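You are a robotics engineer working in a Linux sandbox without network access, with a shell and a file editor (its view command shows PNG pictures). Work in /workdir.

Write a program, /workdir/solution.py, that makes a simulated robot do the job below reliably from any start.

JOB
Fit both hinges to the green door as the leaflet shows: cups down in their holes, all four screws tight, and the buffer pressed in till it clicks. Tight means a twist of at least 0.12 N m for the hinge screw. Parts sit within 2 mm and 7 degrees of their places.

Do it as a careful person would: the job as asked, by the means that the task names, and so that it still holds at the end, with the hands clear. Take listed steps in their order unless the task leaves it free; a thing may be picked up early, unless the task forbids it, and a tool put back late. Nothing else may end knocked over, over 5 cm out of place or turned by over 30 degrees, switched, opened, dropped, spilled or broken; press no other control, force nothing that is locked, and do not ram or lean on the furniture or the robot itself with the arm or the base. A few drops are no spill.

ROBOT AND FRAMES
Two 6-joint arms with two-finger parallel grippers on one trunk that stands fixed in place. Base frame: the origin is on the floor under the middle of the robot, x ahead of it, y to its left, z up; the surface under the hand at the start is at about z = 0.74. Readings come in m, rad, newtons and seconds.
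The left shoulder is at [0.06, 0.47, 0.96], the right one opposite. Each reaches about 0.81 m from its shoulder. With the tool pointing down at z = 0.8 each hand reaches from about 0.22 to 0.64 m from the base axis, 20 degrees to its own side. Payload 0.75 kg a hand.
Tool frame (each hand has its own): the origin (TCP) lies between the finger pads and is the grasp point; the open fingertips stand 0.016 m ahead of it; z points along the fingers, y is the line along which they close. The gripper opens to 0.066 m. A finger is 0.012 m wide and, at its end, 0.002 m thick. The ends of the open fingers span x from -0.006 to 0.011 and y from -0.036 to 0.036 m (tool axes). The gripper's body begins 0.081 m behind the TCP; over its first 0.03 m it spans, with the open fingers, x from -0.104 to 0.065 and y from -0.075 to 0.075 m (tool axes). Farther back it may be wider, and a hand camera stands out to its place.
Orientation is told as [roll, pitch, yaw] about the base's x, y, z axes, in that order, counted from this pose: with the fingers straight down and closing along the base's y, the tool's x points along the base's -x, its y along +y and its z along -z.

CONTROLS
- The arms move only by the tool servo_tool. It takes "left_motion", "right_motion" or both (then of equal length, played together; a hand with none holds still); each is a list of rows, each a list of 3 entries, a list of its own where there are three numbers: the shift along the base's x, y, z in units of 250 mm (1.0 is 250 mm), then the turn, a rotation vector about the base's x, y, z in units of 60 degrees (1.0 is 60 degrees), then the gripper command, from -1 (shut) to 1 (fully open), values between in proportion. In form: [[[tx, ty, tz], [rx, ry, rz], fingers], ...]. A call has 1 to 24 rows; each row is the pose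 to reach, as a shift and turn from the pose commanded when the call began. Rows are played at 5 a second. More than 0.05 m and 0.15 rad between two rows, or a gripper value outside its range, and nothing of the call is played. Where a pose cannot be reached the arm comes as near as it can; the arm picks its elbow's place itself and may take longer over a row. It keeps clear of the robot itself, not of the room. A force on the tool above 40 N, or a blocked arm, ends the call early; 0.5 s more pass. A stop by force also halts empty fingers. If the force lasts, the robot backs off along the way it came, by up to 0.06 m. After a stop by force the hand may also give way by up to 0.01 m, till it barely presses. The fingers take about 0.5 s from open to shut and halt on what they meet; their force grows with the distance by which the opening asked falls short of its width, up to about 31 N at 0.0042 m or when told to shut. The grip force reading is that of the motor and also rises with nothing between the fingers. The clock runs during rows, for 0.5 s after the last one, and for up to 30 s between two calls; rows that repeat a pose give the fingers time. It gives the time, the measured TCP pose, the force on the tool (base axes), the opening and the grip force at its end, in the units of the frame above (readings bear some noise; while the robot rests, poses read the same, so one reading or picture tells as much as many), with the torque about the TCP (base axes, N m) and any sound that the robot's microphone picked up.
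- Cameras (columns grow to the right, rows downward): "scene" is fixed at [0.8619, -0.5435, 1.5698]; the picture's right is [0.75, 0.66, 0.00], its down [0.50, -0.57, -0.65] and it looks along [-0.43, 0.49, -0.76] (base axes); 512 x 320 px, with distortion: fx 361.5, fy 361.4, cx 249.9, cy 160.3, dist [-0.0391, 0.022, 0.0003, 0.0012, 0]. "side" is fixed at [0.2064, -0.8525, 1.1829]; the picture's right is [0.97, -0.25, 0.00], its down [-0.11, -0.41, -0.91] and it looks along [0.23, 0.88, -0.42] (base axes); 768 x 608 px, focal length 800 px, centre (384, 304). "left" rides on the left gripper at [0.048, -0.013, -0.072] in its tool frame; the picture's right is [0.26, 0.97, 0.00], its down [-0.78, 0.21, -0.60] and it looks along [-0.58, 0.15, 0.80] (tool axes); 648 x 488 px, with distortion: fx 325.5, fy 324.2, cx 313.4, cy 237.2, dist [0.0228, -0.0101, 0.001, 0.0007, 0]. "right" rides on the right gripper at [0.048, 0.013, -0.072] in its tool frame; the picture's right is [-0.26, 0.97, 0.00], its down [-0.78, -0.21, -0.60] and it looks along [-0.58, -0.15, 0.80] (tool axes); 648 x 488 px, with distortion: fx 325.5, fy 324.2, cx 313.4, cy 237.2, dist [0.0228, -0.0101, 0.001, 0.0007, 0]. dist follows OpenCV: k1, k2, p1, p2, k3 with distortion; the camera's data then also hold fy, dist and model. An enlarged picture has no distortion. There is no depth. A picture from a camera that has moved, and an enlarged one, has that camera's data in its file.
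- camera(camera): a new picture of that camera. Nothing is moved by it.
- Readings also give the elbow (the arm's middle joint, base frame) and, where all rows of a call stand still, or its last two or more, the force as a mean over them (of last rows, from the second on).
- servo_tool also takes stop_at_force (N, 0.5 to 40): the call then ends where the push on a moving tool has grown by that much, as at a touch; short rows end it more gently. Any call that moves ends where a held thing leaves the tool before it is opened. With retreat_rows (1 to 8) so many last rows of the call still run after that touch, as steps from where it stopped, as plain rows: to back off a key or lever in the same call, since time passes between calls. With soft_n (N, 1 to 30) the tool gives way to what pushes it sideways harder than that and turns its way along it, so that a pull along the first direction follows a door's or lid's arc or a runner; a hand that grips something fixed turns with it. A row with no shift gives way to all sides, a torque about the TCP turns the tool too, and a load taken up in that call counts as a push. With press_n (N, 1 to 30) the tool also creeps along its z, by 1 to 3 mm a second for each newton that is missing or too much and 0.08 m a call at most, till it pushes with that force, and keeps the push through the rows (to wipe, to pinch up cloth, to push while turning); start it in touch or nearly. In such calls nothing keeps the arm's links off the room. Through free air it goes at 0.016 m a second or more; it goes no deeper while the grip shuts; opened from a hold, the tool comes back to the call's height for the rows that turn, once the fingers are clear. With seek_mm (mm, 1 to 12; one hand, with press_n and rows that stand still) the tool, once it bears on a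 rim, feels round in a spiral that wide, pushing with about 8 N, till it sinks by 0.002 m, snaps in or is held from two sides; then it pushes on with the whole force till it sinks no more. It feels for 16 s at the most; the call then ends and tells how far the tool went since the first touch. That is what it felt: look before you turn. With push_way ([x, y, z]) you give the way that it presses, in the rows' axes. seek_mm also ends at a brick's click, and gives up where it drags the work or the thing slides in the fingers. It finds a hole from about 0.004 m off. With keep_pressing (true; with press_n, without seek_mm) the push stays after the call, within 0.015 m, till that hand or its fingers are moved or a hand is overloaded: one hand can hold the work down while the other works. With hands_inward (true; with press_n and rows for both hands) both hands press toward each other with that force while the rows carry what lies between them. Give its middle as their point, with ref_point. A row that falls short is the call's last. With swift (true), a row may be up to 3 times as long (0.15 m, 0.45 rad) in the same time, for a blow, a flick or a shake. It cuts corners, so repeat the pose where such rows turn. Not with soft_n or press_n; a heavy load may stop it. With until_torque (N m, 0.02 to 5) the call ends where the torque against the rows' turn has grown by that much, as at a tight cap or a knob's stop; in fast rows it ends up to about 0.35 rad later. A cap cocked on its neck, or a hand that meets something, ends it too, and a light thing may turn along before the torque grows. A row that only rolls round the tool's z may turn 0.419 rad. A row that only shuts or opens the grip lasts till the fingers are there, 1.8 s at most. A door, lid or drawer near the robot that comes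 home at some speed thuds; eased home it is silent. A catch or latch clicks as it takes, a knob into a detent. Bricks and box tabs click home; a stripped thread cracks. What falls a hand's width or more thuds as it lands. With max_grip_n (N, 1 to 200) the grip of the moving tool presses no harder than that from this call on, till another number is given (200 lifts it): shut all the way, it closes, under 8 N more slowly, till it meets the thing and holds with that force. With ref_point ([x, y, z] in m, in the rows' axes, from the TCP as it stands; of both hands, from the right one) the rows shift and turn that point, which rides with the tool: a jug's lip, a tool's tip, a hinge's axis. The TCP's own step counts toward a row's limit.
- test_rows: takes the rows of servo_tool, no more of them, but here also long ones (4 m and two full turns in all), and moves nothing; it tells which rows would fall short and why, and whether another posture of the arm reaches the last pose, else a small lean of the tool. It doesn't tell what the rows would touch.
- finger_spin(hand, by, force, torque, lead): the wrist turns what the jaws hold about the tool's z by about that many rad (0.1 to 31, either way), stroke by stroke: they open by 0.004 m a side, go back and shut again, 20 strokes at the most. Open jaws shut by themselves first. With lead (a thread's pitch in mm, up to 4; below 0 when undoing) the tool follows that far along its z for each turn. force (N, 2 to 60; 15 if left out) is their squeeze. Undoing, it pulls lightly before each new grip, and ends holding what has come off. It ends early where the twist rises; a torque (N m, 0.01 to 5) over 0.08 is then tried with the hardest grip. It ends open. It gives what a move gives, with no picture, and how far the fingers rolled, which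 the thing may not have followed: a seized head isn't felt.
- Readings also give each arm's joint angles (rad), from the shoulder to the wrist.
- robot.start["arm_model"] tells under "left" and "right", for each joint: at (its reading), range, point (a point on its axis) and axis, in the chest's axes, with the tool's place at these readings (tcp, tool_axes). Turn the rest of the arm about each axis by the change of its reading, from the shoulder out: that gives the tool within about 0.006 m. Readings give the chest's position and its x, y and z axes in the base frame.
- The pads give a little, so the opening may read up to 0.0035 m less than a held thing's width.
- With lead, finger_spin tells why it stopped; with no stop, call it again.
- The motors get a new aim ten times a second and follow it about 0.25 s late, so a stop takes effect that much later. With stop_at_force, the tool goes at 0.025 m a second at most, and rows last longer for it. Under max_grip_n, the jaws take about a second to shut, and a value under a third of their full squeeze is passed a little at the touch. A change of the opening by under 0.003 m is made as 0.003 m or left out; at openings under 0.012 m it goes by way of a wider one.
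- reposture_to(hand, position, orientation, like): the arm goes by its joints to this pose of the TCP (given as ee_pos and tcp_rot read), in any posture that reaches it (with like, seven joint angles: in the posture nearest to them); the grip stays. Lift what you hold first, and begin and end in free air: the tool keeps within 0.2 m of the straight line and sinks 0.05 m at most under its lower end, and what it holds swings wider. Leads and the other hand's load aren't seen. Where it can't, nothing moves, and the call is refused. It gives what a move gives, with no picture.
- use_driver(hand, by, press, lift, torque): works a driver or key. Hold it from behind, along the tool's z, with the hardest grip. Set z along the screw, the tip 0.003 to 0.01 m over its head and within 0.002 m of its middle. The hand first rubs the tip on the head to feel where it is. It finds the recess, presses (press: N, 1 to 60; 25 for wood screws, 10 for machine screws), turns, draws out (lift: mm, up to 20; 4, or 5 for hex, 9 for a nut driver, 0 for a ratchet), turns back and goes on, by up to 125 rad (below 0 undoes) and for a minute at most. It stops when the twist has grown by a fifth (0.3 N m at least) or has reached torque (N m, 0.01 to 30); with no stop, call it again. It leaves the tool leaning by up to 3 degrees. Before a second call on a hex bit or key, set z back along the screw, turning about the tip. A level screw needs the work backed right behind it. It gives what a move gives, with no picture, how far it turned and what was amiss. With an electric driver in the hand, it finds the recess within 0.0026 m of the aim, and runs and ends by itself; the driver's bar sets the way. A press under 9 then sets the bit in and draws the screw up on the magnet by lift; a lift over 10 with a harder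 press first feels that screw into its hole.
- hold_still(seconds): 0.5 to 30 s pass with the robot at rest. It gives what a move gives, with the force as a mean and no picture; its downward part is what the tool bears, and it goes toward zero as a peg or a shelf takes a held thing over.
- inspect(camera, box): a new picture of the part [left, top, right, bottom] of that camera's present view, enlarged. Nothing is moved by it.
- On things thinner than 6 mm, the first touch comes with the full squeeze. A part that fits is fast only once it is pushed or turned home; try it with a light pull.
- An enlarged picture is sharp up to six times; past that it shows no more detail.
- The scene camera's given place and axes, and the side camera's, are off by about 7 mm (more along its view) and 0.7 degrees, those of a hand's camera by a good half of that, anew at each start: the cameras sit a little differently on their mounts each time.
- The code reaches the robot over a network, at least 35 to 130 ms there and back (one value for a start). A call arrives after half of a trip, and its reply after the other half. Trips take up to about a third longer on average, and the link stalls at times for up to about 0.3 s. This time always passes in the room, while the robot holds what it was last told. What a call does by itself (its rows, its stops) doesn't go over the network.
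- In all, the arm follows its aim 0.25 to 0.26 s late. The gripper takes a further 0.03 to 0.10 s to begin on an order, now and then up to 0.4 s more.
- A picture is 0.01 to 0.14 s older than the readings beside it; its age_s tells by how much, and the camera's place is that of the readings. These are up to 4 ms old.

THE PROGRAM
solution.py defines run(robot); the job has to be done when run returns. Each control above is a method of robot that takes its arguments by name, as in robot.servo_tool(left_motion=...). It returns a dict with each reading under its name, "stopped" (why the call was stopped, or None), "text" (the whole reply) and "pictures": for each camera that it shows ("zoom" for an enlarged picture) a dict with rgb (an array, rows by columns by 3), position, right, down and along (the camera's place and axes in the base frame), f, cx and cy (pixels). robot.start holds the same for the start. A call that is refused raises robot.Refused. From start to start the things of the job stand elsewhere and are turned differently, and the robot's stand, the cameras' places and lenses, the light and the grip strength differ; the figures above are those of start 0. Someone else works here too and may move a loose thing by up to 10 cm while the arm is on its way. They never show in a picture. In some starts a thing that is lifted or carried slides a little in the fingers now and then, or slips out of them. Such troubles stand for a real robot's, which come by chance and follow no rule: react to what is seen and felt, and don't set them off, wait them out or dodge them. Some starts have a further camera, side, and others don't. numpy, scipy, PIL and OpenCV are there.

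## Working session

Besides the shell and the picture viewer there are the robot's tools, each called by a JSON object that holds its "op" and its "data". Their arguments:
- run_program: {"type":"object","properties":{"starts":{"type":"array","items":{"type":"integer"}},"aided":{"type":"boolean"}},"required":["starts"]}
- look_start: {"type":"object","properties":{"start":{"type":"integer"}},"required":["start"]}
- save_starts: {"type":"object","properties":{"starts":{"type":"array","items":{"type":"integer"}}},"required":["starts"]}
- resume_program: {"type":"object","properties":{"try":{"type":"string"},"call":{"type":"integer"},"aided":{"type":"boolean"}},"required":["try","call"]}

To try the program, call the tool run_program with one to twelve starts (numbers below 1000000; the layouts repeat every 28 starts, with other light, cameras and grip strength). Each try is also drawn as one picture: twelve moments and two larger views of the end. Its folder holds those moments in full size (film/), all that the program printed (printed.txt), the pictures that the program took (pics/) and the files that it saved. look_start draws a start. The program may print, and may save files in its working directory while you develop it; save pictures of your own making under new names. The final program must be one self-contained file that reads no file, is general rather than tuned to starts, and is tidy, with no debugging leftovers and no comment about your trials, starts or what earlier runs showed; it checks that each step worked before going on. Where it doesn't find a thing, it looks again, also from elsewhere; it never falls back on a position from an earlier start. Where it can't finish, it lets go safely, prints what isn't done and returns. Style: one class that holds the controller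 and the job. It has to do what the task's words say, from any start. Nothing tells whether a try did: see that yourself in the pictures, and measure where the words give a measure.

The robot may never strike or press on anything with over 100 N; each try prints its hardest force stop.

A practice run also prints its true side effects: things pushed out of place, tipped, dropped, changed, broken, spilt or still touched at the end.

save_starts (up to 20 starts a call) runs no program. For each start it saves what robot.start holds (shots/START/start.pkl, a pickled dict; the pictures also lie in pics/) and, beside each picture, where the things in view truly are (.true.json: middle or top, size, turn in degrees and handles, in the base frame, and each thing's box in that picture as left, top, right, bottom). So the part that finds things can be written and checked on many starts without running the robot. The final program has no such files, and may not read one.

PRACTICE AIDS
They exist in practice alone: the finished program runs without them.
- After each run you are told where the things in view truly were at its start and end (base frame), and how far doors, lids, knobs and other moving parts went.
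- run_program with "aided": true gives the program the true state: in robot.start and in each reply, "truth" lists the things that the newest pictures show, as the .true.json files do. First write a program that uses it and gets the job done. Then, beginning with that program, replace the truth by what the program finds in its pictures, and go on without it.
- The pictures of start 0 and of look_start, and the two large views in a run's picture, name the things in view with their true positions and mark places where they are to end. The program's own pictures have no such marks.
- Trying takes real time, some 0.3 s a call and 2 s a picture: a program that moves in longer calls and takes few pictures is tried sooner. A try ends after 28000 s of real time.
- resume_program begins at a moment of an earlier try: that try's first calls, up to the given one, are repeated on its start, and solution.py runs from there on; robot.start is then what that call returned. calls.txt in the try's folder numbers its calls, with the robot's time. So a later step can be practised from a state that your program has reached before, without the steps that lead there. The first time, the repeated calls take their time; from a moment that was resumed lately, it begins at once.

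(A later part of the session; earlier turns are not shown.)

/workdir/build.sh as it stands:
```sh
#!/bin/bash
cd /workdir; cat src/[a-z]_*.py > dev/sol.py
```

```bash
cd /workdir && ./build.sh && python -c "
import sys; sys.path.insert(0,'dev'); import sol; print('ok')" && wc -l dev/sol.py && cat solution.py && cat dev/exp.py
```

```text
ok
2310 dev/sol.py
import sys; sys.path.insert(0,'/workdir/dev')
exec(open('/workdir/dev/exp.py').read())
from hx import *
def run(robot):
    F=Trace(robot)
    try: F.run()
    except Exception: log(traceback.format_exc()[-1200:])
    log('END',[s[0] for s in F.pending()],F.n,'calls','real %.0f'%(time.time()-F.t0),F.readings['t'],'cpu %.0f'%time.process_time(),'rss',__import__('resource').getrusage(0).ru_maxrss//1024); F.flush(); F.dump()
```

```bash
cd /workdir && cat src/b_shapes.py
```

```text
# ------------------------------------------------------------------------------------ shapes

def lathe(*profile, at=(0, 0), sides=24):
    """Corners of a body turned about z from (radius, height) pairs."""
    return MM * np.array([[at[0] + r * np.cos(a), at[1] + r * np.sin(a), z]
                          for r, z in profile for a in circle(sides)])


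def cuboid(xs, ys, zs, rounding=0.0):
    corners = np.array([[x, y, z] for x in xs for y in ys for z in zs], float)
    bulge = np.vstack([np.eye(3), (1 - np.eye(3)) * 0.707]) - 1
    points = corners[:, None] + np.sign(corners - corners.mean(0))[:, None] * rounding * bulge
    return MM * np.unique(points.reshape(-1, 3), axis=0)


def pinches(frames, leans, width, opening, depth, flips=(1, -1), cost=0.0, fine=True, slant=0.0):
    """Grips across each frame's y, the fingers leaning from its -z toward its x.

    With flip 1 the camera rides on the side of the frame's z, with -1 on the other.  Only fine
    grips serve to put a thing in its final place; the camera has to see that place past the thing.
    """
    point = np.array([PAD, 0, depth * MM])
    return [Record(tool=frame @ ry(-lean * DEG) @ DOWN @ rz(np.pi * (flip * (lean or 1) > 0)) @ shift(-point),
                   point=point, span=width * MM, opening=opening * MM, cost=cost + slant * (lean - leans[0]) ** 2,
                   fine=fine and (flip > 0 or abs(lean) < 50 or norm(frame[:3, 3]) < 0.02))
            for frame in frames for lean in leans for flip in flips]


def any_way(middle, rest, width, opening, depth):
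    """Rough grips from all sides on a small thing that lies on its side; slanted ones cost more."""
    return [grip for angle in circle(16) for grip in
            pinches([shift(0, 0, middle * MM) @ inv(rest) @ rz(angle)], (0, 20, 40, 55), width, opening, depth,
                    cost=0.8 + 1.2 * np.sin(2 * angle) ** 2 + 0.5 * np.sin(angle) ** 2, fine=False)]


def by_the_stem(width):
    """Rough grips on a small thing that stands on its head."""
    return pinches([shift(0, 0, 0.004)], (125, 135, 145, 160, 180), width, 24, 13, fine=False)


def touches():
    """Tool poses that rest the lowest edge of the shut fingertips on the origin."""
    result = []
    for lean in both_ways(8, 16, 24, 32, 40) + [0, 48]:
        point = np.array([PAD + 0.005 * np.sign(lean), 0, 0.016])
        result += [Record(tool=rz(azimuth) @ DOWN @ ry(-lean * DEG) @ shift(-point), point=point, cost=abs(lean) / 60)
                   for azimuth in circle(16)]
    return result


def shape(name, look, parts, marks=(), spacing=1.5 * MM, middle=None, flat=False, **more):
    """A rigid thing made of convex parts, with outlines (marks) drawn on its faces.

    Its edges are kept as points with their direction and the normals of the two faces there.
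    """
    rows, planes = [], []

    def add(a, b, first, second, outward, sharp):
        count = max(1, round(norm(b - a) / spacing))
        along = (b - a) / norm(b - a)
        outward = outward - along * (outward @ along)
        rows.extend(np.r_[a + (b - a) * (i + 0.5) / count, along, first, second, outward / norm(outward), sharp]
                    for i in range(count))

    for part in parts:
        hull = ConvexHull(part)
        planes.append(np.unique(hull.equations.round(6), axis=0))
        for i, (corners, neighbours) in enumerate(zip(hull.simplices, hull.neighbors)):
            for k, j in enumerate(neighbours):
                first, second = hull.equations[[i, j], :3]
                a, b = part[np.delete(corners, k)]
                if j > i and first @ second < 0.9999:
                    add(a, b, first, second, a - part.mean(0), look != "brass" and first @ second < 0.5)
    for outline, normal in marks:
        for a, b in zip(outline, np.roll(outline, -1, 0)):
            add(a, b, normal, normal, outline.mean(0) - a, True)
    rows, corners = np.array(rows), np.vstack(parts)
    far = ((rows[:, :3] - rows[:, :3].mean(0)) ** 2).sum(1)
    hull = [rows[0, :3]]
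    for _ in range(40):
        hull.append(rows[norm(rows[:, None, :3] - hull, axis=2).min(1).argmax(), :3])
    return Record(name=name, look=look, flat=flat, spacing=spacing, parts=parts, marks=list(marks), planes=planes, corners=corners, hull=np.array(hull),
                  points=rows[:, :3], along=rows[:, 3:6], first=rows[:, 6:9], second=rows[:, 9:12],
                  outward=rows[:, 12:15], sharp=rows[:, 15] > 0, weights=0.5 + 0.5 * far / far.mean(),
                  middle=np.array(middle) * MM if middle else (corners.min(0) + corners.max(0)) / 2,
                  size=norm(np.ptp(corners, axis=0)),
                  boxes=[(shift((p.min(0) + p.max(0)) / 2), np.ptp(p, axis=0) / 2) for p in parts], **more)


def resting(kind, attitude, x, y, level):
    """Pose of a thing turned as given, its middle over x, y and its lowest point on a level."""
    middle = carry(attitude, kind.middle)
    return shift(x - middle[0], y - middle[1], level - carry(attitude, kind.corners)[:, 2].min()) @ attitude


def attitudes(*angles):
    """Attitudes from a tilt and a roll about the thing's own z, in degrees."""
    return [ry(lean * DEG) @ rz(roll * DEG) for lean, roll in angles]


def both_ways(*leans):
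    return [sense * lean for lean in leans for sense in (1, -1)]


BOARD = 0.018                                             # thickness of the door and the flat blocks
CUPS = [shift(0.107, y, 0) for y in (-0.1148, 0.1148)]    # in the door's frame: x to its hinge edge
EYES = [np.array([-0.0095, y, 0]) for y in (-0.024, 0.024)]   # screw holes in the hinge's frame
CUP_DEPTH, CUP_RADIUS = 0.0115, 0.0177
PILOTS = [cup @ shift(eye) for cup in CUPS for eye in EYES]
BUFFER_HOLE = shift(-0.105, 0, 0)
PUSHES = [Record(at=np.array(at), way=-LEVEL * at / norm(at[:2]), hook=False) for at in (     # for a fingertip, through the door's middle
    (0.107, -0.1148, -0.008), (0.107, 0.1148, -0.008), (-0.146, 0, -0.011), (0, -0.2145, -0.011), (0, 0.2145, -0.011))]
PUSHES += [Record(at=np.array([-0.104, 0, -0.004]), way=np.array([-1.0, 0, 0]), hook=True)]     # its edge in the buffer's hole
PATCHES = [cuboid((-36, -5), (-171, -96), (0, 0))] + [     # the door's label and its large holes
    lathe((24, 0)) + cup[:3, 3] for cup in CUPS]
RECESS = np.array([0, 0, 0.015])                          # where the bit's tip bears in a screw
TIGHT, HOME = -0.0115, -0.0095                            # depth of the tips of a tight screw and the pressed buffer
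BUFFER_TOP = np.array([0, 0, 0.02])
MOUTH = np.array([0, 0, 0.064])                           # of the driver's hole, in the tool block's frame

DOOR = shape(
    "door", "green", [cuboid((-130, 130), (-198.5, 198.5), (-18, 0))],
    [(lathe((17.7, 0), sides=48) + cup[:3, 3], UP) for cup in CUPS]
    + [(lathe((2.6, 0), sides=12) + carry(cup, eye), UP) for cup in CUPS for eye in EYES]
    + [(lathe((4, 0), sides=16) + BUFFER_HOLE[:3, 3], UP)], spacing=2.5 * MM, flat=True, wells=[cup[:3, 3] for cup in CUPS])

HINGE = shape(
    "hinge", "any",
    [cuboid((11, 25.7), (-8.5, 8.5), (16.1, 74), 2.2),
     carry(shift(0.006, 0, 0) @ ry(20 * DEG), cuboid((-3.5, 3.5), (-6.8, 6.8), (0, 24))),
     lathe((15.6, -11.5), (17.1, -10), (17.1, 0), sides=32), lathe((20.2, 0), (20.2, 1.5), sides=32),
     cuboid((-18.1, -0.8), (17, 32.8), (0, 1.5)), cuboid((-18.1, -0.8), (-32.8, -17), (0, 1.5)),
     cuboid((-18.1, -13.8), (-17, 17), (0, 1.5))],
    [(lathe((3.5, 1.5), sides=16) + eye, UP) for eye in EYES] + [(lathe((14.3, 1.5), sides=32), UP)]
    + [(carry(shift(0.011, 0, z) @ ry(90 * DEG), lathe((3.4, 0), sides=16)), np.array([-1.0, 0, 0])) for z in (0.0378, 0.058)],
    rests=attitudes((0, 0), (90, 0), (90, 47), (90, -47), (114, 180)), places={0: 1.5, 1: 0},
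    leanings=attitudes(*((13, roll) for roll in range(0, 360, 60)), (60, 0), (75, 0), (70, 47), (70, -47), (109, 90), (109, -90)),
    spins=both_ways(0, 12), round=False, mass=0.08, lift=0.035, back=0.05, wobble=0.07, reach=1.3, least=0.38,
    grips=pinches([shift(0.0184, 0, 0.058)], range(-85, 86, 10), 17, 44, 7)
    + pinches([shift(0.0184, 0, 0.058)], [*range(-145, -34, 10), *range(35, 106, 10)], 17, 44, 12, cost=0.3)
    + pinches([shift(0.0184, 0, 0.062) @ rz(90 * DEG)], range(-85, 86, 10), 17, 44, 7, cost=0.4)
    + pinches([shift(0.0184, 0, 0.058) @ rz(roll * DEG) for roll in (43, -43)], range(35, 116, 10), 19, 44, 11, fine=False)
    + pinches([shift(0, 0, -0.005) @ rx(90 * DEG) @ ry(90 * DEG)], range(80, 281, 20), 13, 32, 23, cost=1.2, fine=False)
    + pinches([shift(0, 0, -0.007) @ rz(roll * DEG) for roll in (0, 43, -43)], both_ways(115, 135, 155), 34, 52, 10, cost=1.5, fine=False)
    + pinches([shift(0.0184, 0, 0.036) @ rz(roll * DEG) for roll in (0, 43, -43)], (55, 75, 90), 19, 36, 11, cost=0.7, fine=False))

SCREW = shape(
    "screw", "brass", [lathe((5.5, 13), (5.5, 15.8), (4.3, 17)), lathe((2.2, 0), (2.9, 0.9), (2.9, 13))],
    spacing=0.7 * MM, rests=[ry(76.7 * DEG), ry(np.pi)], places={0: 0}, spins=range(0, 360, 15), round=True, mass=0,
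    leanings=[np.eye(4)], mouth=(-0.0028, 0.0007), sink=0.0013, wobble=0.2, reach=0.6, least=0.45, lift=0.025, back=0.035,
    grips=pinches([shift(0, 0, 0.0145)], range(32, 53, 5), 10, 24, 13, (-1,), slant=0.011)
    + pinches([shift(0, 0, 0.0145) @ rx(skew * DEG) for skew in both_ways(14)], range(32, 53, 5), 10, 24, 13, (-1,), 0.8, slant=0.011)
    + any_way(9, ry(76.7 * DEG), 12.5, 27, 13.5) + by_the_stem(4.5))

BUFFER = shape(
    "buffer", "white", [lathe((8, 9.5), (8, 16.5), (5.8, 20)), lathe((3, 0), (4, 2), (4, 9.5))],
    spacing=0.9 * MM, rests=[ry(90 * DEG), ry(np.pi)], places={0: 0}, spins=range(0, 360, 15), round=True, mass=0,
    leanings=[np.eye(4)], mouth=(-0.012, -0.0018), sink=0.004, wobble=0.2, reach=0.6, least=0.45, lift=0.025, back=0.035,
    grips=pinches([shift(0, 0, 0.014)], range(35, 71, 5), 14, 28, 12, (-1,), slant=0.002)
    + any_way(11, ry(90 * DEG), 15, 30, 12) + by_the_stem(6.5))

DRIVER = shape(
    "driver", "any",
    [cuboid((-21, 21), (-21, 21), (112.3, 220.4), 5.5), lathe((7.5, 86), (15, 100), (15, 112.3)),
     cuboid((-31.3, 21), (-3.7, 3.7), (98, 106)), lathe((0.8, 0), (3.1, 6), (3.1, 86), sides=12)],
    [(MM * np.array([[-13.5, y, 125.4], [13.5, y, 125.4], [13.5, y, 190.5], [-13.5, y, 190.5]]),
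      np.array([0, y / 21, 0])) for y in (-21, 21)],
    spacing=2 * MM, middle=(0, 0, 150), rests=[ry(90 * DEG), rx(90 * DEG), rx(-90 * DEG)], places={0: 0}, spins=both_ways(0, 5, 12, 24), round=False, mass=0.37,
    leanings=[], wobble=0.09, reach=2, least=0.42, lift=0.03, back=0.05,
    grips=[grip for spin, cost in ((0, 0), (90, 0.5)) for flip in (1, -1)
           for lean, more in ((55, 1), (65, 0), (75, 0.2), (85, 0.6), (95, 0.6), (110, 0.6), (125, 0.6))
           for grip in pinches([shift(0, 0, 0.15) @ rz(spin * DEG)], both_ways(lean), 42, 66, 6, (flip,), cost + more)])

HANDLE = lathe(*((17, z) for z in range(114, 220, 20)), sides=8)          # points within the driver's handle
BIT = shape("bit", "any", DRIVER.parts, spacing=0.8 * MM, flat=True)      # for close views of the driver's front
FLANGE = shape("flange", "any", HINGE.parts, HINGE.marks, 0.8 * MM, flat=True)
HOLE = shape("hole", "any", [lathe((4, -0.05), (4, 0), sides=32)], spacing=0.4 * MM)
EDGE = shape("edge", "green", DOOR.parts, spacing=MM, flat=True)
RIM = Record(planes=[ConvexHull(carry(shift(-0.005, 0, 0), lathe((36, -2), (36, 4)))).equations])
BLOCK_ALONE = shape("block", "any", [cuboid((-35, 35), (-137, 53), (-6, 64))], [(lathe((5, 64)), UP)], spacing=2 * MM)
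TOOL_BLOCK = shape("tool block", "tan", BLOCK_ALONE.parts + [lathe((16, 64), (16, 190), at=(0, -84), sides=8)], spacing=1)
HINGE_BLOCK = shape("hinge block", "tan", [cuboid((-100, 100), (-55, 55), (0, 18))], spacing=4 * MM, flat=True, wells=[(-0.05, 0, 0), (0.05, 0, 0)])
SCREW_BLOCK = shape("screw block", "tan", [cuboid((-70, 70), (-45, 45), (0, 18))], spacing=4 * MM, flat=True, wells=[])
LEAFLET = shape("leaflet", "white", [carry(ry(-61 * DEG), cuboid((0, 305), (-204, 204), (-4, 0))),
                                     cuboid((0, 170), (-204, 204), (0, 3))], spacing=6 * MM)
LEAFLET.boxes[0] = ry(-61 * DEG) @ shift(0.152, 0, -0.03), np.array([0.155, 0.205, 0.032])
TRIES, STEPS = 12, 150                                    # failures allowed in each step of the job; steps in all
DRAW = 0.09                                               # lift that frees the driver from its block and the hinges
OVERHANG = 0.105                                          # the farthest that the door is drawn toward the table's edge
REGRIP = 2.5                                              # cost of laying a thing down and taking it again
SURVEY = ((0.5, 0.0, -45, 15, 0), (0.62, 0.15, -30, 20, 1.5), (0.68, 0.38, -10, 20, -1.5), (0.45, 0.5, 20, 5, 0),
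          (0.42, 0.22, -45, 5, 2.3))                      # for the left arm: x, y, azimuth, tilt, wrist roll
CLOSER = ((0.08, 0.1, 50, 0), (0.05, 0, 45, 2.4), (-0.06, 0.08, 30, -2.4))     # on the door: x, y, tilt, wrist roll
SPOTS = [(x, y) for x in (-0.09, -0.04, 0.02) for y in (-0.16, -0.11, -0.06, 0, 0.05, 0.11, 0.16)
         if norm([x + 0.105, y]) > 0.04 and (x < -0.05 or y > -0.08)]     # on the door, clear of holes and label


def search(*radii):
    """Sideways offsets at which to feel for a hole: its middle a few times, then rings round it."""
    return [0 * UP] * 4 + [carry(rz(angle), [far, 0, 0]) for i, far in enumerate(radii) for angle in circle(6 + 4 * i)]


def overreach(door):
    """By how much a cup, or the wrist of a hand that puts a hinge into it, lies beyond the nearer arm's easy reach."""
    return max(norm(abs(carry(door @ cup, point)[:2]) - SHOULDER[:2]) - reach
               for cup in CUPS for point, reach in ((0 * UP, 0.685), ([-0.18, 0, 0], 0.551)))


def unseen(height):
    """Stands in for all that has not been seen yet, up to a height over the table."""
    return new(shape("unseen", "any", [cuboid((350, 1300), (-900, 900), (0, height / MM))], spacing=1), shift(0, 0, TABLE))


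def new(kind, pose):
    """A thing; seat is its place in the door's frame once it is fitted."""
    return Record(kind=kind, pose=pose, seat=None, pushed=False, fast=False, lost=False, stranded=False, misses=0, tried=[], score=0)


def shaded(kind):
    """A kind as it is to be seen from the side, where the buffer is no brighter than its background."""
    return Record(**{**vars(kind), "look": "any"}) if kind is BUFFER else kind


def canonical(kind, pose):
    """A round thing's pose, rolled so that its x points down as far as it can."""
    return pose @ rz(np.arctan2(-pose[2, 1], -pose[2, 0])) if kind.round else pose


def at_rest(kind, pose):
    """The pose turned exactly to the usual way of resting that it is close to, or None."""
    pose = canonical(kind, pose)
    middle = carry(pose, kind.middle)
    for rest in kind.rests:
        tilt = np.cross(pose[:3, :3] @ rest[2, :3], UP)
        if norm(tilt) < kind.wobble and pose[2, :3] @ rest[2, :3] > 0:
            return shift(middle) @ turn(tilt) @ shift(-middle) @ pose
    return None


def rolled(pose, degrees=range(0, 360, 15)):
    return np.array([pose @ rz(angle * DEG) for angle in degrees])


def stances(thing):
    """Poses in which a thing may be gripped: one that stands turns into the closing fingers."""
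    pose = canonical(thing.kind, thing.pose)
    spins = np.array(thing.kind.spins if abs(pose[2, 2]) > 0.95 else [0])
    return rolled(pose, spins), (not thing.kind.round) * abs(spins) / 15


def runs(kind, tools, lift):
    """For each tool pose at a thing: that pose, the pose drawn back, and the pose lifted."""
    return np.stack([shift(0, 0, 0.004) @ tools, shift(0, 0, 0.004) @ tools @ shift(0, 0, -kind.back),
                     shift(0, 0, lift) @ tools], -3)
```

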